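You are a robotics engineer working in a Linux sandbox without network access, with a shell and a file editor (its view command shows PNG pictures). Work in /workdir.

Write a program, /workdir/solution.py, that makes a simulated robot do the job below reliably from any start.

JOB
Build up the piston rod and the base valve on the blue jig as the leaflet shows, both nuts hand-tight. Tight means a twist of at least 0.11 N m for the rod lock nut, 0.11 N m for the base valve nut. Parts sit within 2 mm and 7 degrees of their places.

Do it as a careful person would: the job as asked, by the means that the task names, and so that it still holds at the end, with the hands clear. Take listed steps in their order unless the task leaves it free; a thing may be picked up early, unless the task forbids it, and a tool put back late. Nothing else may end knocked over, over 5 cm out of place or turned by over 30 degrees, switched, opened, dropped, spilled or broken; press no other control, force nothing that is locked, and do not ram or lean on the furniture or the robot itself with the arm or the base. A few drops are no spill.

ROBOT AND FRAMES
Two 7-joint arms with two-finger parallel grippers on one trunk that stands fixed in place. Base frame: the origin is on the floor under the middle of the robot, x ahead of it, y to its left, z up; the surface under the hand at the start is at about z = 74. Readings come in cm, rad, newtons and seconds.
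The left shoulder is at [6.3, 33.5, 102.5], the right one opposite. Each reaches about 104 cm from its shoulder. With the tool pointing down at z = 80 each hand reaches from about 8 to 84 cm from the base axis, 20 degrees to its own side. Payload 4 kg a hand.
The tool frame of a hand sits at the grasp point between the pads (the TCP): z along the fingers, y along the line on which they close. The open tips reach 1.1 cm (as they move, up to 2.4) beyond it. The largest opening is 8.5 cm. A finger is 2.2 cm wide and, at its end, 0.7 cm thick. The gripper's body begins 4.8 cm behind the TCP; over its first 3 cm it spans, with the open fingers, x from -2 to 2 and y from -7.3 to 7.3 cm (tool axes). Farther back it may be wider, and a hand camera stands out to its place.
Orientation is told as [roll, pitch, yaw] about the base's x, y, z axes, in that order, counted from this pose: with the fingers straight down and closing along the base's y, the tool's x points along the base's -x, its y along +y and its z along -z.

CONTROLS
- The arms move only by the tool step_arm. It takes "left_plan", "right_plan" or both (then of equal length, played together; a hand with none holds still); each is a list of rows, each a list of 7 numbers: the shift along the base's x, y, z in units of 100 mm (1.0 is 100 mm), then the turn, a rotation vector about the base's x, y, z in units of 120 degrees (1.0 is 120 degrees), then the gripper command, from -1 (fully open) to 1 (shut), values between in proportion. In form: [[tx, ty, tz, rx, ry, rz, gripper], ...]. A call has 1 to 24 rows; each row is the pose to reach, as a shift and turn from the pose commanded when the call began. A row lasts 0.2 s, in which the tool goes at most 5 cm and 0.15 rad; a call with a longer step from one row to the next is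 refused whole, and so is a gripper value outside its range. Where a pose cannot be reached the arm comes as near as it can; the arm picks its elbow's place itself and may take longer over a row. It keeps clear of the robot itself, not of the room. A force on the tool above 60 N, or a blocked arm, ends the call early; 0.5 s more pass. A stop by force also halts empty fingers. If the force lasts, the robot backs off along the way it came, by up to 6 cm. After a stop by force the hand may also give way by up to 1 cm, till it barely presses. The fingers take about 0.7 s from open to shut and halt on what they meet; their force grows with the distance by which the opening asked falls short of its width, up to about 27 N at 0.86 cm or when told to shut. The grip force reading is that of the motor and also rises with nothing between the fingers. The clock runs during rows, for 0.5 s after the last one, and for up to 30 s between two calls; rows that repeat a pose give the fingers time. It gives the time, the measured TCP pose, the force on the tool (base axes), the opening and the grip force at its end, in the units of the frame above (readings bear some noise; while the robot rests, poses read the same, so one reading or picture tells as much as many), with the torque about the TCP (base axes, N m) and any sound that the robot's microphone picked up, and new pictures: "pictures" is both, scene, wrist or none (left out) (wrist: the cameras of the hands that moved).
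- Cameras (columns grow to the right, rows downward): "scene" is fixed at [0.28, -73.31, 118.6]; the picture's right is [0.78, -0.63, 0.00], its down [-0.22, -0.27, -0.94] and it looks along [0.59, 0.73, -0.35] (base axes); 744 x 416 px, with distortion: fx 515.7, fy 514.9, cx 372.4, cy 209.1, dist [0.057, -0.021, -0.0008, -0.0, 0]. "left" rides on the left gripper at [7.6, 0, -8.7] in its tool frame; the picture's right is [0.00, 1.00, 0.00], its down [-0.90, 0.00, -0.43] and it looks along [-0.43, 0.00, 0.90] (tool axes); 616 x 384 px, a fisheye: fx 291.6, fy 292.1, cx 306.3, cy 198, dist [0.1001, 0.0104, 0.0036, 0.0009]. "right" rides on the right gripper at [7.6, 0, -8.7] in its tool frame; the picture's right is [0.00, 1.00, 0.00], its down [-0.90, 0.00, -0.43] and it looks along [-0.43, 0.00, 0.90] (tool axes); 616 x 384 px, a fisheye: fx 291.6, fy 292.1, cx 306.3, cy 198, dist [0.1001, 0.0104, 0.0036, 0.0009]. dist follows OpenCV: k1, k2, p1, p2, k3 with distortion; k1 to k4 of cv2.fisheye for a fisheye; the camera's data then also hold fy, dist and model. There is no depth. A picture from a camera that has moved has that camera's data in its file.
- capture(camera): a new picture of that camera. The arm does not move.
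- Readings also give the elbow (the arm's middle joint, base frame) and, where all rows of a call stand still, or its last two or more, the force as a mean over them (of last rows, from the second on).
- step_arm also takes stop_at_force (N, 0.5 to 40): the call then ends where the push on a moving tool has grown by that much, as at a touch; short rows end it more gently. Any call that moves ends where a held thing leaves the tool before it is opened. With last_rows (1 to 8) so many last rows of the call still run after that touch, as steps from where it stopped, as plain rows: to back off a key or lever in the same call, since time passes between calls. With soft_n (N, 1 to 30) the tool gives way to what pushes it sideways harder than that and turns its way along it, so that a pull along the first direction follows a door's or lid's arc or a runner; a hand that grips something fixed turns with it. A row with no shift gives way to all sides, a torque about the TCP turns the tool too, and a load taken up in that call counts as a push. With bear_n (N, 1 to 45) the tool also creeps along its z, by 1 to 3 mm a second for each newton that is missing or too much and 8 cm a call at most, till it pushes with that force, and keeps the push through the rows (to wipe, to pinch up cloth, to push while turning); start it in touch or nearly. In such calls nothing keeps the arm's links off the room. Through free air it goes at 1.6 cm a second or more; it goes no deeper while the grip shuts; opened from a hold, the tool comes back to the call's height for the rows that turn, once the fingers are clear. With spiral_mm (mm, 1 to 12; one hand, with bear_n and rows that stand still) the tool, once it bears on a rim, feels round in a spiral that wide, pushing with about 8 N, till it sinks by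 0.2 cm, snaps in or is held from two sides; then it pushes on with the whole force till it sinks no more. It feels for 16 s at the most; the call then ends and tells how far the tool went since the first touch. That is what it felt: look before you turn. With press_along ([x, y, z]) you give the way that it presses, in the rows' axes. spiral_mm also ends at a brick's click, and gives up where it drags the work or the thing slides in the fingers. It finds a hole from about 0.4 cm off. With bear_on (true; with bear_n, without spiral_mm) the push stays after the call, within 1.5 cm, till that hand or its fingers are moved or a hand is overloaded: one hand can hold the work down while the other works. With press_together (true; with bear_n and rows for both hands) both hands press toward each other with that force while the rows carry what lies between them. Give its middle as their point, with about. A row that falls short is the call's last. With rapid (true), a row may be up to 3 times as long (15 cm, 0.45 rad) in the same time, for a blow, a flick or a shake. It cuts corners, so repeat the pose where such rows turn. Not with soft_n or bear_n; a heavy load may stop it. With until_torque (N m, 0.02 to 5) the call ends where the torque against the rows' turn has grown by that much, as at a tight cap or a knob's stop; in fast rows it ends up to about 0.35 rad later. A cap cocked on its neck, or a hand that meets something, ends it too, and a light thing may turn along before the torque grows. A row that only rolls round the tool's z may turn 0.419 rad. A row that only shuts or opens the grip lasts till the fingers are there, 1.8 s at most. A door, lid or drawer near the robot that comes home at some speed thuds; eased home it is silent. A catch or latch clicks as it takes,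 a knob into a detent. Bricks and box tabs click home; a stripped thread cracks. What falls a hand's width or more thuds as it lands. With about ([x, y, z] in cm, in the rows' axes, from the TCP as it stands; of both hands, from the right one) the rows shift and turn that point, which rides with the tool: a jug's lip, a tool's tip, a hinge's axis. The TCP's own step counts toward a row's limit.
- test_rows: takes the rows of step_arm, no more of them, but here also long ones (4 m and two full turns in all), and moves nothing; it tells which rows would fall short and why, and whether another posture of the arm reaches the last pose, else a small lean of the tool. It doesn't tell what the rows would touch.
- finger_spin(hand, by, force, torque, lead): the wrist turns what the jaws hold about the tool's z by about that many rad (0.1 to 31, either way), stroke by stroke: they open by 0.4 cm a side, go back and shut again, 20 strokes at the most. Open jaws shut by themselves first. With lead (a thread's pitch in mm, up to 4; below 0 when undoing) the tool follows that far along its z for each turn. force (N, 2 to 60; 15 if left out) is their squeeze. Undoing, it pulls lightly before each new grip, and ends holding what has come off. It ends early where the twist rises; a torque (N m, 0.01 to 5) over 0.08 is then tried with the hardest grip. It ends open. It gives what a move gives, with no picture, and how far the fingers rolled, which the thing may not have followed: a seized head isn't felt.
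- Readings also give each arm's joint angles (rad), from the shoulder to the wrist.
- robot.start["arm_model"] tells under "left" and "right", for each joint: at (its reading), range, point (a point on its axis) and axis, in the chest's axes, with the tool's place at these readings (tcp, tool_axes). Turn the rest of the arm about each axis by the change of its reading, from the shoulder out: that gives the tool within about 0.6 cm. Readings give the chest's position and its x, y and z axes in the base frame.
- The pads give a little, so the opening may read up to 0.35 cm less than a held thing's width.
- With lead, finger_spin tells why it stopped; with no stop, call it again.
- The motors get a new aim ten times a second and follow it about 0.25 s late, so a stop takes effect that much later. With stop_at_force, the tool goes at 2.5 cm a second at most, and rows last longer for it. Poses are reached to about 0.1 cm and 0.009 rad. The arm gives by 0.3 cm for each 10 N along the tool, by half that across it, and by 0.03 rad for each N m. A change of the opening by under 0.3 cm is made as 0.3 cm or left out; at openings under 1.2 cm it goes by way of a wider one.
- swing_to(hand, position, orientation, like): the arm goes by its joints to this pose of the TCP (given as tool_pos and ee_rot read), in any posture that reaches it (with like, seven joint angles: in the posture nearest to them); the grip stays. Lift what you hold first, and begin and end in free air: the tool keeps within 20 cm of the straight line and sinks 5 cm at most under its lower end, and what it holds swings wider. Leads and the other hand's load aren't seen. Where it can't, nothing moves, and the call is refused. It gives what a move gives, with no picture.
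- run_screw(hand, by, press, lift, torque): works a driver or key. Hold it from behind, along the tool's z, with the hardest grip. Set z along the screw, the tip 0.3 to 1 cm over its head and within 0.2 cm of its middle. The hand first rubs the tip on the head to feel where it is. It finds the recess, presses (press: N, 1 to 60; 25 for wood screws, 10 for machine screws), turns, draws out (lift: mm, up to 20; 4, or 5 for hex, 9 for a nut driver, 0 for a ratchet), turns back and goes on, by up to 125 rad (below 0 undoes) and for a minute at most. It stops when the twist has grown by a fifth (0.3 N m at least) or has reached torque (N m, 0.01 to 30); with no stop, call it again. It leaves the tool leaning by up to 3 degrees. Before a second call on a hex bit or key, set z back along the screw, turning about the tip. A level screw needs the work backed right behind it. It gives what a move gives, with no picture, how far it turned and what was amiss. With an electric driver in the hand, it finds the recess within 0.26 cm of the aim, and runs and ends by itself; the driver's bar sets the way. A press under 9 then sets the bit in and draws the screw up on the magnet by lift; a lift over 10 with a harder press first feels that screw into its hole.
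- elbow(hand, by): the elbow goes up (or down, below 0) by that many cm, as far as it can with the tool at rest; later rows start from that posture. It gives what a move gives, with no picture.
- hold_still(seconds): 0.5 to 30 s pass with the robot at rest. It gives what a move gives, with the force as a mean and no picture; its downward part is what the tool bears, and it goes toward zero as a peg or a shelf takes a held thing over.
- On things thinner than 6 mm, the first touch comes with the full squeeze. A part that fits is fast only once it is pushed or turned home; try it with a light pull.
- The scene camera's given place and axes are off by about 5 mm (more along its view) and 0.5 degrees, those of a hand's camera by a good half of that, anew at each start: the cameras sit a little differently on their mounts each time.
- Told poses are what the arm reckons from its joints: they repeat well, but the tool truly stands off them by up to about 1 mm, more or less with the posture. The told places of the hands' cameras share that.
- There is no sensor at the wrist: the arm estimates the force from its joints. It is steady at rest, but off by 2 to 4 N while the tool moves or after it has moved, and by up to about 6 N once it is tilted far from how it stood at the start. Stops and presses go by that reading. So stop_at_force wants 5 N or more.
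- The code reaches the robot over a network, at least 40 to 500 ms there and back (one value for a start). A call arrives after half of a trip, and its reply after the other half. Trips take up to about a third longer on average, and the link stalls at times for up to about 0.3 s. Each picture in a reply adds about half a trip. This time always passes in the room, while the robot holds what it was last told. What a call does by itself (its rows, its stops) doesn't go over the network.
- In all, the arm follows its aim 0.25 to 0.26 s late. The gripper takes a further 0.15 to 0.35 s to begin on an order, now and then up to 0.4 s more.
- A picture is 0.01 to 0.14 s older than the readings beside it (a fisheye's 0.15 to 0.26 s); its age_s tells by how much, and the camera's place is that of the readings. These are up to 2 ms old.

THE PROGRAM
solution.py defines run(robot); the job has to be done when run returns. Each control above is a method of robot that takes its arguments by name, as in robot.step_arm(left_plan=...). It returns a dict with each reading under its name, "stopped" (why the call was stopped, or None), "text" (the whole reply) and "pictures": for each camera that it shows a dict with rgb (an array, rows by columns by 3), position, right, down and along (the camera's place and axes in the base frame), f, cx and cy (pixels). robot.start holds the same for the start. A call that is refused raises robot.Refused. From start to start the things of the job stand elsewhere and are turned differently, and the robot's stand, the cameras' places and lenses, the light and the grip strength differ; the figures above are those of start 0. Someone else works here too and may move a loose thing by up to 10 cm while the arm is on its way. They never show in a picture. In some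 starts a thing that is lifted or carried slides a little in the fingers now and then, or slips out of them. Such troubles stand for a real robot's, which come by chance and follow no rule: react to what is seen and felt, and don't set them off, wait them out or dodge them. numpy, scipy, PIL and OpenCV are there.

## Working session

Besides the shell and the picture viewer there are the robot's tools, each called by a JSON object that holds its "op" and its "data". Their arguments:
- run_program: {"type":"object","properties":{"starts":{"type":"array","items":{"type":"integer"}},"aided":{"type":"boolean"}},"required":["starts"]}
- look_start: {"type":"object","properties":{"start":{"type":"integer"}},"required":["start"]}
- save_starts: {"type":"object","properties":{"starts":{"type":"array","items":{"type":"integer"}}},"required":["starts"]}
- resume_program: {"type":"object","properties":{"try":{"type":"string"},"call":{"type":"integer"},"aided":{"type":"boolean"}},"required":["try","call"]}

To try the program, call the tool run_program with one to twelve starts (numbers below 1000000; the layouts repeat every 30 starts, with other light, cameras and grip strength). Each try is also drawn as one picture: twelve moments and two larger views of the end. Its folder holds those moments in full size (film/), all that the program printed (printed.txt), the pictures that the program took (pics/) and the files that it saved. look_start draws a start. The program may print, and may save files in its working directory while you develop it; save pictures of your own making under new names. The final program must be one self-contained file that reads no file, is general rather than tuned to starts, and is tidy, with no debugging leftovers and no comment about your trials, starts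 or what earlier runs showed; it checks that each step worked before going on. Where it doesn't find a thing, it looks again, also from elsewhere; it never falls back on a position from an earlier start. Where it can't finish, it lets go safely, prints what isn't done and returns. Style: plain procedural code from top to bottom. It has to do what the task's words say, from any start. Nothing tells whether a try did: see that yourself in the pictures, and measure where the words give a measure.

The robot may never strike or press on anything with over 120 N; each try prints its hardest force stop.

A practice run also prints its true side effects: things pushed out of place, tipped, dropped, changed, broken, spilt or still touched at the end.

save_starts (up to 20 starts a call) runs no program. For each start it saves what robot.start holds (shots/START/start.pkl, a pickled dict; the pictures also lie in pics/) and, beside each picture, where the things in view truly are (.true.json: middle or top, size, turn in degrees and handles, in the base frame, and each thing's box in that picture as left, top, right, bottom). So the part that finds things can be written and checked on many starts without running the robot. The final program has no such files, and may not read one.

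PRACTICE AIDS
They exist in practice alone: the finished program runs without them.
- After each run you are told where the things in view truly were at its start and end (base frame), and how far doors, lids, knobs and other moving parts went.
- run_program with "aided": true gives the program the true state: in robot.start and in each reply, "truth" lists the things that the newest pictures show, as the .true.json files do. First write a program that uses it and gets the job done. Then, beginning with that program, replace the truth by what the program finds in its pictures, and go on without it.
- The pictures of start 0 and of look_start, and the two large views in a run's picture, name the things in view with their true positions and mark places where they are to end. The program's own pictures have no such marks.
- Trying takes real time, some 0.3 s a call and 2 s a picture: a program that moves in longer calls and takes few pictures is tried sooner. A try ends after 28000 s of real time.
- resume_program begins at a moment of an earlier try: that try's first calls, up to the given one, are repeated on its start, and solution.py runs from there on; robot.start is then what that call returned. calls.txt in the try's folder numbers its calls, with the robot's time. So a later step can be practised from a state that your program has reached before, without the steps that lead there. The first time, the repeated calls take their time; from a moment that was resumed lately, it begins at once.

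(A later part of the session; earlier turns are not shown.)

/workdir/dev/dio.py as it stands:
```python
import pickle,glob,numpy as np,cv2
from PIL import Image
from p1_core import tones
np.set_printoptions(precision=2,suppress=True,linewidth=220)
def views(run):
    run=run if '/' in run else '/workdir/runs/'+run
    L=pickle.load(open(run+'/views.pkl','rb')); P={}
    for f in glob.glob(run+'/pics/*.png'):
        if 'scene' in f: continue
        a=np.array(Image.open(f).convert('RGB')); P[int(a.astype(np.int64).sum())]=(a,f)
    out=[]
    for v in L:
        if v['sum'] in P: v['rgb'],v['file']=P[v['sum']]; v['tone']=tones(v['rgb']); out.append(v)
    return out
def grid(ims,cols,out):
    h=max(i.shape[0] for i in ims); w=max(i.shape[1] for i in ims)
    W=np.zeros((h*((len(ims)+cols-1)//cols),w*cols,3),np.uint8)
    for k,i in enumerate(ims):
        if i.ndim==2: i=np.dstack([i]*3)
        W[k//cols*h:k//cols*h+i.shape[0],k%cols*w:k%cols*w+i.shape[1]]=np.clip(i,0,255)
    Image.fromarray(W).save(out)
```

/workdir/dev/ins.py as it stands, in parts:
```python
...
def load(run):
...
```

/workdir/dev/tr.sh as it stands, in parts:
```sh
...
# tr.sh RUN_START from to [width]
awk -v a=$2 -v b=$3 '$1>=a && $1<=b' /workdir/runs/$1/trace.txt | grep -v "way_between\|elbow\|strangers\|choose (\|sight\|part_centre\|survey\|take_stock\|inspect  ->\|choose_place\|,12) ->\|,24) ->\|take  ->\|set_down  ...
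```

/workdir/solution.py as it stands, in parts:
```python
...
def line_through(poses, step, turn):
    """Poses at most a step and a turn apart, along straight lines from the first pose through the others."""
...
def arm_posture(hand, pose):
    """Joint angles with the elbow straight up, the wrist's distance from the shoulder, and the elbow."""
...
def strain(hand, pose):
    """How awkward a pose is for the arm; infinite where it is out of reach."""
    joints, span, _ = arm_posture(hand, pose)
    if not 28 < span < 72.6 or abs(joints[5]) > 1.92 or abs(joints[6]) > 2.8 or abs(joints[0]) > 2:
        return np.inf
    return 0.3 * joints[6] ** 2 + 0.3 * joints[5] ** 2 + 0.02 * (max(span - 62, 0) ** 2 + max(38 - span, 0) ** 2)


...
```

```bash
cd /workdir; cp dev/bak6/solution_045.py solution.py; ls runs | tail -8; tail -40 runs/046_start461/trace.txt | cut -c1-330; cat runs/046_start461/printed.txt | tail -20
```

```text
045_start438
045_start439
046_start450
046_start451
046_start452
046_start454
046_start456
046_start461
 982 1871.9   choose_turn (<valve bolt [77.04  2.15] foot 74.0 lean 99.20 to 17>) -> <turn valve bolt right grip [79.19  2.82 77.04 17.33 20.  ] -> t20 w0.8 pt [-0.85  0.    2.25] rest 0.73>
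 984 1885.0   >grasp (<turn valve bolt right grip [79.19  2.82 77.04 17.33 20.  ] -> t20 w0.8 pt [-0.85  0.    2.25] rest 0.73>,[79.19  2.82 82.04 17.33 20.  ],[79.19  2.82 77.04 17.33 20.  ])
 988 1894.2    holds (<turn valve bolt right grip [79.19  2.82 77.04 17.33 20.  ] -> t20 w0.8 pt [-0.85  0.    2.25] rest 0.73>) -> True
 990 1897.3    holds (<turn valve bolt right grip [79.19  2.82 77.04 17.33 20.  ] -> t20 w0.8 pt [-0.85  0.    2.25] rest 0.73>) -> True
 990 1897.3   grasp  -> True
 990 1897.3   >set_down (<turn valve bolt right grip [79.19  2.82 77.04 17.33 20.  ] -> t20 w0.8 pt [-0.85  0.    2.25] rest 0.73>)
 990 1897.3     choose_turn (<valve bolt [54.  4.] foot 74.0 lean 99.20 to 17>,12) -> <turn valve bolt left grip [57.08  4.96 76.82 17.39 -4.  ] -> t76 w0.8 pt [-0.85  0.    2.25] rest 2.87>
 990 1897.3    choose_place (<turn valve bolt right grip [79.19  2.82 77.04 17.33 20.  ] -> t20 w0.8 pt [-0.85  0.    2.25] rest 0.73>) -> (<valve bolt [54.  4.] foot 74.0 lean 99.20 to 17>,([ 54.03   4.01 106.    17.39  20.  ],[54.03  4.01 82.14 17.39 20.  ],[54.03  4.01 77.14 17.39 20.  ]))
 990 1897.3     way_between (right,[79.19  2.82 82.01 17.39 19.88],[54.03  4.01 82.14 17.39 20.  ],0.80,0.95) -> None
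 990 1897.3     holds (<turn valve bolt right grip [79.19  2.82 77.04 17.33 20.  ] -> t20 w0.8 pt [-0.85  0.    2.25] rest 0.73>) -> True
 993 1904.6    carry (<turn valve bolt right grip [79.19  2.82 77.04 17.33 20.  ] -> t20 w0.8 pt [-0.85  0.    2.25] rest 0.73>,[54.03  4.01 82.14 17.39 20.  ]) -> True
 993 1904.6    elbow off [-0.53  0.53  0.03] joints [ 0.04 -0.    0.08  0.   -0.12 -0.01  0.1 ]
 993 1904.6    holds (<turn valve bolt right grip [79.19  2.82 77.04 17.33 20.  ] -> t20 w0.8 pt [-0.85  0.    2.25] rest 0.73>) -> True
 997 1915.2   set_down  -> None
 997 1915.2   >inspect (<valve bolt [54.  4.] foot 74.0 lean None to 17>)
1016 1950.3    fit_outline ((view,view,view,view,view),valve bolt,[54.  4.],(([ 53.44 -20.92],1.90,75.10),([ 55.87 -37.54],1.12,75.20),([ 62.26 -32.51],1.05,74.85),([ 75.15 -18.09],1.45,76.10),([70.13  7.52],3.00,78.20),([70.13  7.52],2.00,94.50),([70.1  -2.48],1.90,81.65)),0.54) -> ([51.75  3.48],15.33,99.18)
1016 1950.3    truth 
1016 1950.3   inspect  -> None
1016 1950.3   choose_turn (<valve bolt [51.75  3.48] foot 74.0 lean 99.18 to 15>) -> <turn valve bolt left grip [ 54.35   4.19  76.83  15.33 -12.  ] -> t68 w0.8 pt [0.   0.   2.25] rest 2.87>
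1017 1956.0   >grasp (<turn valve bolt left grip [ 54.35   4.19  76.83  15.33 -12.  ] -> t68 w0.8 pt [0.   0.   2.25] rest 2.87>,[ 54.35   4.19  81.83  15.33 -12.  ],[ 54.35   4.19  76.83  15.33 -12.  ])
1021 1964.8    holds (<turn valve bolt left grip [ 54.35   4.19  76.83  15.33 -12.  ] -> t68 w0.8 pt [0.   0.   2.25] rest 2.87>) -> True
1023 1967.9    holds (<turn valve bolt left grip [ 54.35   4.19  76.83  15.33 -12.  ] -> t68 w0.8 pt [0.   0.   2.25] rest 2.87>) -> True
1023 1967.9   grasp  -> True
1023 1967.9   >set_down (<turn valve bolt left grip [ 54.35   4.19  76.83  15.33 -12.  ] -> t68 w0.8 pt [0.   0.   2.25] rest 2.87>)
1023 1967.9     choose ((<valve bolt [46. 12.] foot 74.0 lean 0.00 to 15>),(38,30,46,22),(valve bolt,nest,3.55)) -> <valve bolt [46. 12.] right t38 50/30 post None>
1023 1967.9    choose_place (<turn valve bolt left grip [ 54.35   4.19  76.83  15.33 -12.  ] -> t68 w0.8 pt [0.   0.   2.25] rest 2.87>) -> (<valve bolt [46. 12.] foot 74.0 lean 0.00 to 15>,([ 43.99  11.46 106.    15.13  68.  ],[43.99 11.46 82.71 15.13 68.  ],[43.99 11.46 77.71 15.13 68.  ]))
1023 1967.9     way_between (left,[ 54.35   4.23  81.88  15.13 -12.15],[43.99 11.46 82.71 15.13 68.  ],0.80,0.95) -> ([49.19  8.46 81.88 15.13 68.  ],[49.19  8.46 82.71 15.13 68.  ],[43.99 11.46 82.71 15.13 68.  ])
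1024 1967.9     text step_arm ['left hand out of reach, approached as far as the arm can: row 15 (row 15: joint 6, 7 at its end (1 is at the shoulder); short by 1.5 cm and 0.0 rad)']
1024 1975.4     move! left want [43.99 11.46 82.71 15.13 68.  ] at [45.28 10.64 82.76 15.31 67.95] F [0.0, 0.8, -1.2] w 0.76 
1024 1975.4     holds (<turn valve bolt left grip [ 54.35   4.19  76.83  15.33 -12.  ] -> t68 w0.8 pt [0.   0.   2.25] rest 2.87>) -> True
1027 1980.7     text step_arm ['left hand out of reach, approached as far as the arm can: row 7 (row 7: joint 6, 7 at its end (1 is at the shoulder); short by 0.8 cm and 0.0 rad)']
1027 1984.2     move! left want [43.99 11.46 82.71 15.13 68.  ] at [44.12 11.46 86.37 14.96 67.72] F [0.0, -0.3, -1.2] w 0.76 
1027 1984.2    carry (<turn valve bolt left grip [ 54.35   4.19  76.83  15.33 -12.  ] -> t68 w0.8 pt [0.   0.   2.25] rest 2.87>,[43.99 11.46 82.71 15.13 68.  ]) -> False
1027 1984.2    elbow off [ 22.47   9.92 -11.57] joints [-0.65  0.33 -0.95 -0.03  3.25  3.24 -3.01]
1027 1984.2    holds (<turn valve bolt left grip [ 54.35   4.19  76.83  15.33 -12.  ] -> t68 w0.8 pt [0.   0.   2.25] rest 2.87>) -> True
1028 1984.2    text step_arm ['left hand out of reach, approached as far as the arm can: row 2 (row 2: joint 6, 7 at its end (1 is at the shoulder); short by 0.5 cm and 0.0 rad)']
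1029 1985.3    text step_arm ['left hand out of reach, approached as far as the arm can: row 7 (row 7: joint 6, 7 at its end (1 is at the shoulder); short by 0.3 cm and 0.017 rad)']
1030 1987.3    text step_arm ['left hand out of reach, approached as far as the arm can: row 1 (row 1: joint 6, 7 at its end (1 is at the shoulder); short by 1.6 cm and 0.017 rad)']
1031 1988.2    text step_arm ['left hand out of reach, approached as far as the arm can: row 1 (row 1: joint 6, 7 at its end (1 is at the shoulder); short by 3.0 cm and 0.017 rad)']
1032 1989.2    REFUSED step_arm {'left_plan': [[-0.04107336953761589, 0.03064510931773743, -0.5407127640276599, -0.005618846325840951, -0.005777317794918554, -0.002745337059537798, 1.0], [-0.04107336953761589, 0.03064510931773743, - row 1 steps farther than a row can; nothing moved
  File "solution.py", line 1518, in g
    try: r=f(*a,**k)
           ~^^^^^^^^
  File "solution.py", line 1280, in set_down
    lower(hand, down, 0.1, 6)
    ~~~~~^^^^^^^^^^^^^^^^^^^^
  File "solution.py", line 1533, in lower
    ok=_lower(hand,pose,step,force)
  File "solution.py", line 197, in lower
    reply = now.robot.step_arm(**{hand + "_plan": rows_for(hand, part)}, stop_at_force=force)
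  File "solution.py", line 1546, in g
    try: r=getattr(s.r,n)(**k)
           ~~~~~~~~~~~~~~^^^^^
           ~~~~~~~~~~~~^^
Refused: row 1 steps farther than a row can; nothing moved
```

```bash
cd /workdir; grep -n "run_down" runs/046_start451/trace.txt | cut -c1-1800
```

```text
Run 025: cone: upright hand, preset opening 1.95, lower in .05 steps until finger_force>=1.5 (z~.15-.25 over touch) held 4/4 starts for 20 s; force jumps to 18 N (loses it) if shortfall >~.12; t38 wedge held 3/4.
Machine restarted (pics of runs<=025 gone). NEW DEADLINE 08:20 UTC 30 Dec
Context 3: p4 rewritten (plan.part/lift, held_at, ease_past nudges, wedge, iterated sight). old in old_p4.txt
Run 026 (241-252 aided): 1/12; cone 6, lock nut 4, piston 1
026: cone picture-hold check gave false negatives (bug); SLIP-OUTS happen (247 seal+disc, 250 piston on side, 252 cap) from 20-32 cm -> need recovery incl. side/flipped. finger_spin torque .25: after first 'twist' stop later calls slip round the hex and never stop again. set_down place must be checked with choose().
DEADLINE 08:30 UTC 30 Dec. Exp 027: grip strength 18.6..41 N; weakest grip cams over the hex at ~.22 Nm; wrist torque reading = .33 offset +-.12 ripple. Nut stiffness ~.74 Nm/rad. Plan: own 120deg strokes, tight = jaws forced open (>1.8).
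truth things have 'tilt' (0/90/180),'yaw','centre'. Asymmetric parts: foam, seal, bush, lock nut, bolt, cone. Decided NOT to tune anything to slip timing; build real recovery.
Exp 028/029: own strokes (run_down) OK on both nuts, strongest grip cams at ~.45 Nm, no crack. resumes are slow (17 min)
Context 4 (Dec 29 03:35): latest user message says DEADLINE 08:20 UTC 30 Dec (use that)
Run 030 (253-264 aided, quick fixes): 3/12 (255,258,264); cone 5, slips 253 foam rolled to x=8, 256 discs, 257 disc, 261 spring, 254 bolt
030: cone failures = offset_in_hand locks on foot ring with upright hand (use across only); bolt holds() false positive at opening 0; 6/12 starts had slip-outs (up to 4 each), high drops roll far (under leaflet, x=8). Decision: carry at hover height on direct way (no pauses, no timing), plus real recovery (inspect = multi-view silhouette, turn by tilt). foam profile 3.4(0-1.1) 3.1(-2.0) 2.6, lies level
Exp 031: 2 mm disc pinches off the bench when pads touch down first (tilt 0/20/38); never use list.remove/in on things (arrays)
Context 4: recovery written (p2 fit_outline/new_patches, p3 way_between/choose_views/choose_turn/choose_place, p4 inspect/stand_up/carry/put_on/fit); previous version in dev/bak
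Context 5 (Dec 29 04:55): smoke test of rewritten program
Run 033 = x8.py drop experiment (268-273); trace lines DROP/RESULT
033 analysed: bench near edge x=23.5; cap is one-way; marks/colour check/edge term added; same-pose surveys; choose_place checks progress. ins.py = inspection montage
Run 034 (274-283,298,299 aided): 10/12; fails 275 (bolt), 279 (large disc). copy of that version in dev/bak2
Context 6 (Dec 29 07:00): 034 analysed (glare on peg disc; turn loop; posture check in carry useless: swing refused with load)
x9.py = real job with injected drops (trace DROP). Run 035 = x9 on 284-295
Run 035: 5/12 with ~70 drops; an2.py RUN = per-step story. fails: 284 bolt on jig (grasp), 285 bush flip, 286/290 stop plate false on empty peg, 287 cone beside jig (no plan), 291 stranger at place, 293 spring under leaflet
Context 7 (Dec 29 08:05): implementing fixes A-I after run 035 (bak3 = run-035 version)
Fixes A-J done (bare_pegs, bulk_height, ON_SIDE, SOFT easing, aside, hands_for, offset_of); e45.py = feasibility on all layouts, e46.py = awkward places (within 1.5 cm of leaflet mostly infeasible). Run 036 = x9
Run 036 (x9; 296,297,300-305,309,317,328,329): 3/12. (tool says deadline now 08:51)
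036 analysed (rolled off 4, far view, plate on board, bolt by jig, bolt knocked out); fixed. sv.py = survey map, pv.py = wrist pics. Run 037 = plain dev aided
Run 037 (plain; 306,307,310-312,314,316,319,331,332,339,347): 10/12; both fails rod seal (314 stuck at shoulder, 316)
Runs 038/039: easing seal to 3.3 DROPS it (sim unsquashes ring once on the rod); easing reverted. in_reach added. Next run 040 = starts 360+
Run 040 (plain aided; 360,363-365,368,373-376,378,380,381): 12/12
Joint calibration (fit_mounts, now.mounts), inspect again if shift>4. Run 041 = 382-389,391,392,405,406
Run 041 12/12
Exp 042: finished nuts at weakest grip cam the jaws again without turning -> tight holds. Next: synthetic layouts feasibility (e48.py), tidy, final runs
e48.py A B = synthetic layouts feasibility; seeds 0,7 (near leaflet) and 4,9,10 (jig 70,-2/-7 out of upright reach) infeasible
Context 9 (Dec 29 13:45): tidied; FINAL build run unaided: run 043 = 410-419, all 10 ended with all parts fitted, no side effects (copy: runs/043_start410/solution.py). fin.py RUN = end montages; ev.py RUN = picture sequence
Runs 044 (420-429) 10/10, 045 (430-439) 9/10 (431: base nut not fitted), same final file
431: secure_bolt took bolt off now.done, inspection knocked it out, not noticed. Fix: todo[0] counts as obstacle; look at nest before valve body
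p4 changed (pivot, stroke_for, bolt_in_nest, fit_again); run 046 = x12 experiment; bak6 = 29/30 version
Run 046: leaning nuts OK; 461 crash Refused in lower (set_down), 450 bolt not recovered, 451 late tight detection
466: 736 1320.0    run_down True tilt 9 n 107 1.67/1/3 1.67/2/2 1.67/2/2 1.67/2/2 1.67/4/1 1.67/3/2 1.67/3/2 1.67/3/2 1.67/4/2 1.67/1/3 1.67/0/4 1.67/3/5 1.67/3/2 1.67/2/1 1.67/2/1 1.67/3/0 1.67/3/-2 1.67/4/-3 1.67/3/4 1.67/3/3 1.67/3/5 1.67/3/3 1.67/2/1 1.67/4/1 1.67/3/2 1.67/4/2 1.67/3/3 1.67/5/1 1.67/5/2 1.67/4/2 1.67/2/2 1.67/2/2 1.67/3/2 1.67/2/2 1.67/1/1 1.67/3/1 1.67/2/0 1.67/2/0 1.67/4/1 1.67/6/2 1.67/4/1 1.67/4/2 1.67/2/2 1.67/2/2 1.67/3/1 1.67/4/2 1.67/3/1 1.67/4/2 1.67/1/0 1.67/0/1 1.67/5/1 1.67/1/2 1.67/2/2 1.67/2/1 1.67/2/2 1.67/2/2 1.67/2/2 1.67/2/1 1.67/5/1 1.67/4/2 1.67/2/1 1.67/2/1 1.67/3/2 1.67/1/2 1.67/2/2 1.67/2/3 1.67/2/2 1.67/5/1 1.67/6/1 1.67/4/1 1.67/4/1 1.67/2/1 1.67/4/1 1.67/4/2 1.67/6/2 1.67/1/0 1.67/3/1 1.67/5/1 1.67/4/0 1.67/2/2 1.67/3/2 1.67/4/2 1.67/3/2 1.67/5/2 1.67/1/1 1.67/3/1 1.67/4/2 1.67/7/1 1.67/6/1 1.67/5/1 1.67/1/2 1.67/4/1 1.67/5/1 1.67/2/2 1.67/2/1 1.67/2/1 1.67/5/-1 1.67/4/-1 1.67/4/-1 1.67/1/2 1.67/2/4 1.67/2/3 1.67/4/2 1.67/3/1 1.67/4/2 1.75/1/4 1.98/3/4
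746:1424 2517.9    run_down True tilt 9 n 136 1.67/0/0 1.67/2/2 1.67/1/2 1.67/4/0 1.67/2/-2 1.67/2/0 1.67/5/-1 1.67/2/0 1.67/2/-0 1.67/1/2 1.67/1/3 1.67/1/4 1.67/6/-2 1.67/4/1 1.67/3/-1 1.67/3/2 1.67/2/2 1.67/2/2 1.67/2/1 1.67/2/1 1.67/1/-1 1.67/3/-2 1.67/3/-0 1.67/5/1 1.67/2/-1 1.67/1/-1 1.67/1/-1 1.67/4/-0 1.67/1/-0 1.67/3/1 1.67/2/2 1.67/2/3 1.67/1/4 1.67/1/-1 1.67/2/0 1.67/2/1 1.71/1/0 1.71/2/0 1.71/2/0 1.67/2/2 1.67/2/-2 1.67/2/-0 1.67/2/0 1.67/2/0 1.67/1/-0 1.67/1/2 1.67/2/4 1.67/1/1 1.71/3/0 1.71/3/0 1.67/3/-1 1.67/1/-2 1.67/3/-1 1.67/1/-1 1.71/1/4 1.71/2/3 1.71/2/2 1.67/3/1 1.67/2/-0 1.67/1/-1 1.71/2/1 1.71/1/2 1.71/2/3 1.71/2/0 1.71/4/0 1.71/1/-0 1.67/1/0 1.67/1/1 1.67/3/-2 1.67/5/1 1.67/4/1 1.67/4/1 1.71/2/1 1.71/2/-2 1.71/2/-2 1.67/4/-1 1.67/3/-1 1.67/4/-0 1.71/2/-1 1.71/2/-1 1.71/2/-1 1.71/1/-1 1.71/1/-1 1.71/1/-0 1.67/4/0 1.67/5/-1 1.67/3/-0 1.67/6/2 1.67/5/2 1.67/3/2 1.67/1/-0 1.67/3/-0 1.67/3/-1 1.67/1/-0 1.67/3/-0 1.67/1/-1 1.71/3/0 1.71/3/-1 1.71/1/1 1.71/5/3 1.71/2/-1 1.71/4/-1 1.67/5/0 1.67/4/1 1.67/3/-1 1.67/2/3 1.67/2/2 1.67/1/1 1.71/4/-2 1.71/2/-3 1.75/3/-1 1.98/3/-1 1.71/3/-1 1.75/1/-1 1.98/1/-0 1.71/1/-2 1.75/1/0 1.98/2/2 1.71/1/2 1.75/0/0 1.98/2/0 1.71/2/-1 1.75/1/1 1.98/1/1 1.71/2/2 1.75/3/1 1.98/2/-0 1.71/3/0 1.75/0/0 1.98/1/0 1.67/2/0 1.75/0/-0 1.98/1/-3 1.71/3/-0 1.75/1/-0 1.94/2/2
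```

```bash
cd /workdir; grep -n "DROP" runs/046_start450/trace.txt | head; awk '/DROP/{f=1} f' runs/046_start450/trace.txt | grep -v "way_between\|elbow\|strangers\|choose (\|sight\|part_centre\|survey\|take_stock\|inspect  ->\|choose_place\|,12) ->\|,24) ->\|take  ->\|set_down  ->\|truth\|holds\|grasp  ->\|>grasp" | sed 's/(view[,view]*)//; s/  */ /g; s/,((\[.*)),0\./ 0./' | cut -c1-210 | head -70
```

```text
504: 783 1494.6  DROP bolt knocked
 783 1494.6 DROP bolt knocked
 787 1500.2 face_share (view,valve bolt,[59.99 -2.5 ],77.55) -> 0.00
 787 1500.2 shows_fitted (view,(valve bolt,nest,3.55),[59.99 -2.5 ]) -> False
 787 1500.2 bolt_in_nest (<valve body [ 43.27 -32.62] left t38 -60/0 post None>,(valve body,bolt,4.35)) -> False
 787 1500.2 >fit ((valve bolt,nest,3.55))
 815 1554.2 stock cone spring[41.98 8.39] valve body[ 43.27 -32.62] base valve nut[ 65.85 -37.04] valve bolt[66.39 0.7 ]None large disc[ 71.18 -28.34] board ([ 68. -22.95],94) leaflet (77.75,-35.40,7.05)
 815 1554.2 >inspect (<valve bolt [66.39 0.7 ] foot 74.0 lean None to 0>)
 833 1589.8 fit_outline (,valve bolt,[66.39 0.7 ] 0.54) -> ([66.74 1.12],-124.68,77.70)
 833 1589.8 choose_turn (<valve bolt [66.74 1.12] foot 74.0 lean 77.70 to -125>) -> None
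 833 1589.8 choose_turn (<valve bolt [66.74 1.12] foot 74.0 lean 77.70 to -125>) -> <turn valve bolt right grip [65.51 -0.66 77.88 55.32 20. ] -> t-52 w0.8 pt [-0.85 0. 2.25] rest 2.78>
 841 1622.8 >inspect (<valve bolt [66.74 1.12] foot 74.0 lean None to -125>)
 860 1651.8 fit_outline (,valve bolt,[66.74 1.12] 0.54) -> ([66.71 1.06],-119.49,96.70)
 860 1651.8 choose_turn (<valve bolt [66.71 1.06] foot 74.0 lean 96.70 to -119>) -> None
 860 1651.8 choose_turn (<valve bolt [66.71 1.06] foot 74.0 lean 96.70 to -119>) -> <turn valve bolt right grip [ 65.44 -1.19 76.99 -119.49 -20. ] -> t68 w0.8 pt [0.45 0. 2.25] rest 2.81>
 864 1678.6 lower! right want [ 65.44 -1.19 76.99 -119.49 -20. ] at [ 65.47 -1.2 77.87 -119.46 -19.88] F [-0.3, 0.6, 0.8] w 1.87 g 0.0 stopped in row 6 (right hand): the force on the tool changed by as muc
 869 1685.3 >inspect (<valve bolt [66.71 1.06] foot 74.0 lean None to -119>)
 888 1726.0 fit_outline (,valve bolt,[66.71 1.06] 0.54) -> ([66.72 1.04],-120.02,93.47)
 888 1726.0 choose_turn (<valve bolt [66.72 1.04] foot 74.0 lean 93.47 to -120>) -> None
 888 1726.0 choose_turn (<valve bolt [66.72 1.04] foot 74.0 lean 93.47 to -120>) -> <turn valve bolt left grip [ 65.42 -1.21 77.1 -120.02 -20. ] -> t68 w0.8 pt [0.45 0. 2.25] rest 2.78>
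 896 1755.5 move! left want [ 65.42 -1.21 79.1 -120.02 -20. ] at [ 65.44 -1.22 78.33 -120.15 -19.6 ] F [-0.6, -0.1, -0.1] w 1.87 
 897 1756.7 >inspect (<valve bolt [66.72 1.04] foot 74.0 lean None to -120>)
 917 1792.9 fit_outline (,valve bolt,[66.72 1.04] 0.54) -> ([66.74 1.04],-120.36,94.92)
 917 1792.9 choose_turn (<valve bolt [66.74 1.04] foot 74.0 lean 94.92 to -120>) -> None
 917 1792.9 choose_turn (<valve bolt [66.74 1.04] foot 74.0 lean 94.92 to -120>) -> <turn valve bolt left grip [ 65.1 -1.77 76.97 -120.36 -4. ] -> t76 w0.8 pt [-0.85 0. 2.25] rest 2.86>
 925 1819.8 move! left want [ 65.1 -1.77 78.97 -120.36 -4. ] at [ 65.08 -1.76 78.24 -120.4 -3.72] F [-0.4, 1.2, 0.7] w 1.87 
 926 1821.0 >inspect (<valve bolt [66.74 1.04] foot 74.0 lean None to -120>)
 954 1870.9 stock cone spring[41.98 8.39] valve body[ 43.27 -32.62] base valve nut[ 65.85 -37.04] valve bolt[66.42 0.68]None large disc[ 71.18 -28.34] board ([ 68. -22.95],94) leaflet (77.75,-35.40,7.05)
 954 1870.9 >inspect (<valve bolt [66.42 0.68] foot 74.0 lean None to 0>)
 972 1907.8 fit_outline (,valve bolt,[66.42 0.68] 0.42) -> ([66.74 1.04],-121.01,93.71)
 972 1907.8 choose_turn (<valve bolt [66.74 1.04] foot 74.0 lean 93.71 to -121>) -> None
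 972 1907.8 choose_turn (<valve bolt [66.74 1.04] foot 74.0 lean 93.71 to -121>) -> <turn valve bolt right grip [ 65.4 -1.18 77.09 -121.01 -20. ] -> t68 w0.8 pt [0.45 0. 2.25] rest 2.78>
 976 1935.7 lower! right want [ 65.4 -1.18 77.09 -121.01 -20. ] at [ 65.44 -1.2 77.86 -120.95 -19.88] F [0.1, 0.4, 2.5] w 1.87 g 0.1 stopped in row 6 (right hand): the force on the tool changed by as muc
 981 1942.2 >inspect (<valve bolt [66.74 1.04] foot 74.0 lean None to -121>)
1000 1982.5 fit_outline (,valve bolt,[66.74 1.04] 0.42) -> ([66.73 1.07],-120.09,94.57)
1000 1982.5 choose_turn (<valve bolt [66.73 1.07] foot 74.0 lean 94.57 to -120>) -> None
1000 1982.5 choose_turn (<valve bolt [66.73 1.07] foot 74.0 lean 94.57 to -120>) -> <turn valve bolt left grip [ 65.43 -1.17 77.06 -120.09 -20. ] -> t68 w0.8 pt [0.45 0. 2.25] rest 2.79>
1005 2006.3 lower! left want [ 65.43 -1.17 77.06 -120.09 -20. ] at [ 65.44 -1.18 77.82 -120.03 -19.82] F [-1.3, 1.9, 1.8] w 1.87 g 0.1 stopped in row 6 (left hand): the force on the tool changed by as much
1010 2012.9 >inspect (<valve bolt [66.73 1.07] foot 74.0 lean None to -120>)
1030 2048.9 fit_outline (,valve bolt,[66.73 1.07] 0.42) -> ([66.75 1.06],-119.64,96.35)
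1030 2048.9 choose_turn (<valve bolt [66.75 1.06] foot 74.0 lean 96.35 to -120>) -> None
1030 2048.9 choose_turn (<valve bolt [66.75 1.06] foot 74.0 lean 96.35 to -120>) -> <turn valve bolt left grip [ 65.15 -1.76 76.92 -119.64 -4. ] -> t76 w0.8 pt [-0.85 0. 2.25] rest 2.86>
1035 2070.9 lower! left want [ 65.15 -1.76 76.92 -119.64 -4. ] at [ 65.17 -1.77 77.67 -120. -3.9 ] F [-0.4, 0.9, 1.6] w 1.9 g 0.3 stopped in row 6 (left hand): the force on the tool changed by as much
1040 2077.7 >inspect (<valve bolt [66.75 1.06] foot 74.0 lean None to -120>)
1060 2113.7 fit_outline (,valve bolt,[66.75 1.06] 0.42) -> ([66.73 1.06],-120.41,95.03)
1060 2113.7 choose_turn (<valve bolt [66.73 1.06] foot 74.0 lean 95.03 to -120>) -> None
1060 2113.7 choose_turn (<valve bolt [66.73 1.06] foot 74.0 lean 95.03 to -120>) -> <turn valve bolt right grip [ 65.09 -1.74 76.96 -120.41 -4. ] -> t76 w0.8 pt [-0.85 0. 2.25] rest 2.86>
1064 2139.5 lower! right want [ 65.09 -1.74 76.96 -120.41 -4. ] at [ 65.1 -1.76 77.71 -120.17 -4.24] F [-0.7, -1.1, 0.9] w 1.87 g 0.3 stopped in row 5 (right hand): the force on the tool changed by as muc
1069 2146.2 >inspect (<valve bolt [66.73 1.06] foot 74.0 lean None to -120>)
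1098 2205.6 stock cone spring[41.98 8.39] valve body[ 43.27 -32.62] base valve nut[ 65.85 -37.04] valve bolt[63.62 -5.4 ]None large disc[ 71.18 -28.34] board ([ 68. -22.95],94) leaflet (77.75,-35.40,7.05)
1098 2205.6 >inspect (<valve bolt [63.62 -5.4 ] foot 75.2 lean None to 0>)
1116 2240.0 fit_outline (,valve bolt,[63.62 -5.4 ] 0.54) -> None
1144 2292.2 stock cone spring[41.98 8.39] valve body[ 43.27 -32.62] base valve nut[ 65.85 -37.04] valve bolt[55.4 4.65]None large disc[ 71.18 -28.34] board ([ 68. -22.95],94) leaflet (77.75,-35.40,7.05)
1144 2292.2 >inspect (<valve bolt [55.4 4.65] foot 74.0 lean None to 0>)
1162 2323.0 fit_outline (,valve bolt,[55.4 4.65] 0.54) -> None
1190 2382.2 stock cone spring[41.98 8.39] valve body[ 43.27 -32.62] base valve nut[ 65.85 -37.04] valve bolt[ 71.55 -27.76]None large disc[ 71.18 -28.34] board ([ 68. -22.95],94) leaflet (77.75,-35.40,7.05)
1190 2382.2 >inspect (<valve bolt [ 71.55 -27.76] foot 74.8 lean None to 0>)
1208 2414.5 fit_outline (,valve bolt,[ 71.55 -27.76] 0.42) -> None
1236 2468.1 stock cone spring[41.98 8.39] valve body[ 43.27 -32.62] base valve nut[ 65.85 -37.04] large disc[ 71.18 -28.34] board ([ 68. -22.95],94) leaflet (77.75,-35.40,7.05)
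1264 2525.6 stock cone spring[41.98 8.39] valve body[ 43.27 -32.62] base valve nut[ 65.85 -37.04] valve bolt[63.16 6.65]None large disc[ 71.18 -28.34] board ([ 68. -22.95],94) leaflet (77.75,-35.40,7.05)
1264 2525.6 >inspect (<valve bolt [63.16 6.65] foot 75.2 lean None to 0>)
1280 2563.6 fit_outline (,valve bolt,[63.16 6.65] 0.54) -> ([66.59 0.74],-178.33,61.03)
1280 2563.6 >inspect (<valve bolt [66.59 0.74] foot 74.0 lean None to -178>)
1299 2601.3 fit_outline (,valve bolt,[66.59 0.74] 0.42) -> ([66.74 1.06],-119.97,96.16)
1299 2601.3 choose_turn (<valve bolt [66.74 1.06] foot 74.0 lean 96.16 to -120>) -> None
1299 2601.3 choose_turn (<valve bolt [66.74 1.06] foot 74.0 lean 96.16 to -120>) -> <turn valve bolt right grip [ 65.45 -1.18 77.01 -119.97 -20. ] -> t68 w0.8 pt [0.45 0. 2.25] rest 2.81>
1303 2628.4 lower! right want [ 65.45 -1.18 77.01 -119.97 -20. ] at [ 65.47 -1.18 77.86 -119.88 -20. ] F [-0.3, 3.4, 0.8] w 1.87 g 0.1 stopped in row 6 (right hand): the force on the tool changed by as muc
1308 2635.2 >inspect (<valve bolt [66.74 1.06] foot 74.0 lean None to -120>)
1327 2676.2 fit_outline (,valve bolt,[66.74 1.06] 0.42) -> ([66.74 1.04],-120.32,96.60)
1327 2676.2 fit -> False
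1327 2676.2 fit -> False
```

```bash
cd /workdir/dev; cat lib.py; cat > /tmp/j.py <<'E'
import sys; sys.path.insert(0,'/workdir/dev')
from lib import *
import pickle,glob
np.set_printoptions(precision=2,suppress=True,linewidth=200)
a=np.array([54.35,4.23,81.88,15.13,-12.15])
for p in line_through([a,np.array([49.19,8.46,81.88,15.13,68.]),np.array([43.99,11.46,82.71,15.13,68.])],2,8): print(p,arm_posture('left',p)[0],round(arm_posture('left',p)[1],1),round(strain('left',p),2))
s=pickle.load(open(sorted(glob.glob('/workdir/shots/*/start.pkl'))[0],'rb'))
print([j['range'] for j in s['arm_model']['left']['joints']] if 'joints' in s['arm_model']['left'] else s['arm_model']['left'])
E
python /tmp/j.py; grep -h "move!" /workdir/runs/04[0-6]*/trace.txt | wc -l; grep -h "carry.*False" /workdir/runs/0{35,36,37,40,41,46}*/trace.txt | cut -c1-220 | sed 's/  */ /g' | grep "turn" | head -20
```

```text
import glob as _g
for _f in sorted(_g.glob('/workdir/dev/p[0-9]_*.py')): exec(compile(open(_f).read(),_f,'exec'))
from dio import views,grid as mgrid
import pickle,glob,sys,json
from PIL import Image
def crop(v,xy,z,half=3,n=200):
    g=level_grid(xy,(half,half),2*half/n,z)[::-1,::-1][:n,:n]; p=project(v,g).astype(np.float32)
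    return cv2.remap(v['rgb'],p[...,0],p[...,1],cv2.INTER_CUBIC)
def label(im,s):
    im=np.ascontiguousarray(im); cv2.putText(im,s,(2,11),0,.38,(255,255,0),1); return im
import re,time
def restore(run):
    L=open(f'/workdir/runs/{run}/trace.txt').read().split('\n'); num=lambda s:[float(x) for x in re.findall(r'-?\d+\.?\d*(?:e-?\d+)?',s)]
    f=[num(l.split('->')[1]) for l in L if 'fit_mount' in l and 'None' not in l]; now.jig=(np.array(f[-1][-3:-1]),f[-1][-1])
    s=[l for l in L if ' stock ' in l][0].split(' stock ')[1]; a,b=s.split(' board '); b,c=b.split(' leaflet ')
    now.board=(np.array(num(b)[:2]),num(b)[2]); now.leaflet=num(c); now.done=[]; now.todo=list(STEPS); now.hand=None
    now.things=[new_thing(n.strip(),np.array(num(x)),PEG_SEAT if PARTS[n.strip()].lift<0 else TABLE,0) for n,x in re.findall(r'([a-z -]+)\[(.*?)\]',a)]
[53.88  4.61 81.88 15.13 -4.86] [ 0.5   0.85  0.    1.32 -0.07  1.04 -0.73] 58.4 0.48
[53.41  5.   81.88 15.13  2.42] [ 0.55  0.78  0.    1.46  0.04  0.87 -0.84] 55.1 0.44
[52.94  5.38 81.88 15.13  9.71] [ 0.61  0.73  0.    1.6   0.2   0.72 -1.01] 51.9 0.46
[52.47  5.77 81.88 15.13 17.  ] [ 0.67  0.69  0.    1.71  0.43  0.6  -1.27] 48.8 0.59
[52.    6.15 81.88 15.13 24.28] [ 0.73  0.68  0.    1.82  0.75  0.53 -1.63] 45.9 0.88
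[51.54  6.54 81.88 15.13 31.57] [ 0.8   0.68  0.    1.91  1.12  0.53 -2.05] 43.2 1.34
[51.07  6.92 81.88 15.13 38.85] [ 0.87  0.71  0.    1.99  1.41  0.61 -2.41] 40.9 1.85
[50.6   7.31 81.88 15.13 46.14] [ 0.94  0.76  0.    2.06 -1.54 -0.74  0.46] 39.0 0.23
[50.13  7.69 81.88 15.13 53.43] [ 1.01  0.83  0.    2.1  -1.43 -0.89  0.27] 37.7 0.26
[49.66  8.08 81.88 15.13 60.71] [ 1.07  0.91  0.    2.13 -1.39 -1.04  0.12] 36.9 0.35
[49.19  8.46 81.88 15.13 68.  ] [ 1.12  1.01  0.    2.13 -1.38 -1.19 -0.  ] 36.7 0.46
[47.89  9.21 82.09 15.13 68.  ] [ 1.15  1.    0.    2.17 -1.4  -1.19 -0.04] 35.4 0.56
[46.59  9.96 82.29 15.13 68.  ] [ 1.17  1.    0.    2.21 -1.41 -1.2  -0.08] 34.2 0.72
[45.29 10.71 82.5  15.13 68.  ] [ 1.2   1.    0.    2.25 -1.42 -1.2  -0.12] 33.0 0.93
[43.99 11.46 82.71 15.13 68.  ] [ 1.23  1.    0.    2.29 -1.44 -1.2  -0.16] 31.9 1.19
{'at': [0.54978, 0.08762, -0.037, 1.36624, 0.00349, 1.68738, 2.55464], 'range': [[-3.05433, 3.05433], [-2.19911, 2.19911], [-3.05433, 3.05433], [0.03491, 2.53073], [-3.05433, 3.05433], [-2.04204, 2.04204], [-3.05433, 3.05433]], 'point': [[6.0, 33.0, -12.84], [6.28, 33.46, 0.0], [8.18, 33.04, 20.96], [9.4, 31.55, 41.92], [26.29, 19.56, 44.35], [35.04, 13.73, 45.59], [35.04, 13.71, 28.85]], 'axis': [[0.0, 0.0, -1.0], [0.5226, 0.8526, 0.0], [0.0746, -0.0457, 0.9962], [0.5537, 0.8327, -0.0032], [0.8272, -0.5496, 0.1168], [0.5534, 0.8329, 0.0001], [0.0005, -0.0002, -1.0]], 'slides': [False, False, False, False, False, False, False], 'tcp': [35.05, 13.7, 14.64], 'tool_axes': [[-1.0, -0.0006, -0.0005], [-0.0006, 1.0, -0.0002], [0.0005, -0.0002, -1.0]]}
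48
 770 1589.2 carry (<turn rod lock nut left grip [ 56.27 15.97 76.81 -50.84 20. ] -> t-44 w1.9 pt [0.85 0. 2.24] rest 0.76>,[ 57.39 23.29 81.96 -130.64 -44. ]) -> False
1027 1984.2 carry (<turn valve bolt left grip [ 54.35 4.19 76.83 15.33 -12. ] -> t68 w0.8 pt [0. 0. 2.25] rest 2.87>,[43.99 11.46 82.71 15.13 68. ]) -> False
```

```bash
cd /workdir/runs; grep -h "text step_arm.*out of reach" 0{35,36,37,40,41,46}*/trace.txt | sed 's/.*(row [0-9]*: //; s/; short.*//' | sort | uniq -c | sort -rn | head; python - <<'E'
import glob,re
for f in sorted(glob.glob('/workdir/runs/0[34][0-9]_*/trace.txt')):
    if int(f.split('/')[3][:3])<35: continue
    L=open(f).read().split('\n')
    for i,l in enumerate(L):
        if 'out of reach' in l and any('way_between' in x for x in L[i-3:i]):
            c=next(x for x in L[i:] if 'carry (' in x)
            print(f.split('/')[3],re.sub(r' +',' ',l)[-75:],'|',re.sub(r' +',' ',c)[:170])
E
python -c "import numpy; print(numpy.__version__)"
```

```text
     25 joint 6, 7 at its end (1 is at the shoulder)
      4 joint 6 at its end (1 is at the shoulder)
      1 the arm would meet the robot's body
      1 the arm would meet the other arm
046_start461 oint 6, 7 at its end (1 is at the shoulder); short by 1.5 cm and 0.0 rad)'] | 1027 1984.2 carry (<turn valve bolt left grip [ 54.35 4.19 76.83 15.33 -12. ] -> t68 w0.8 pt [0. 0. 2.25] rest 2.87>,[43.99 11.46 82.71 15.13 68. ]) -> False
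2.3.5
```

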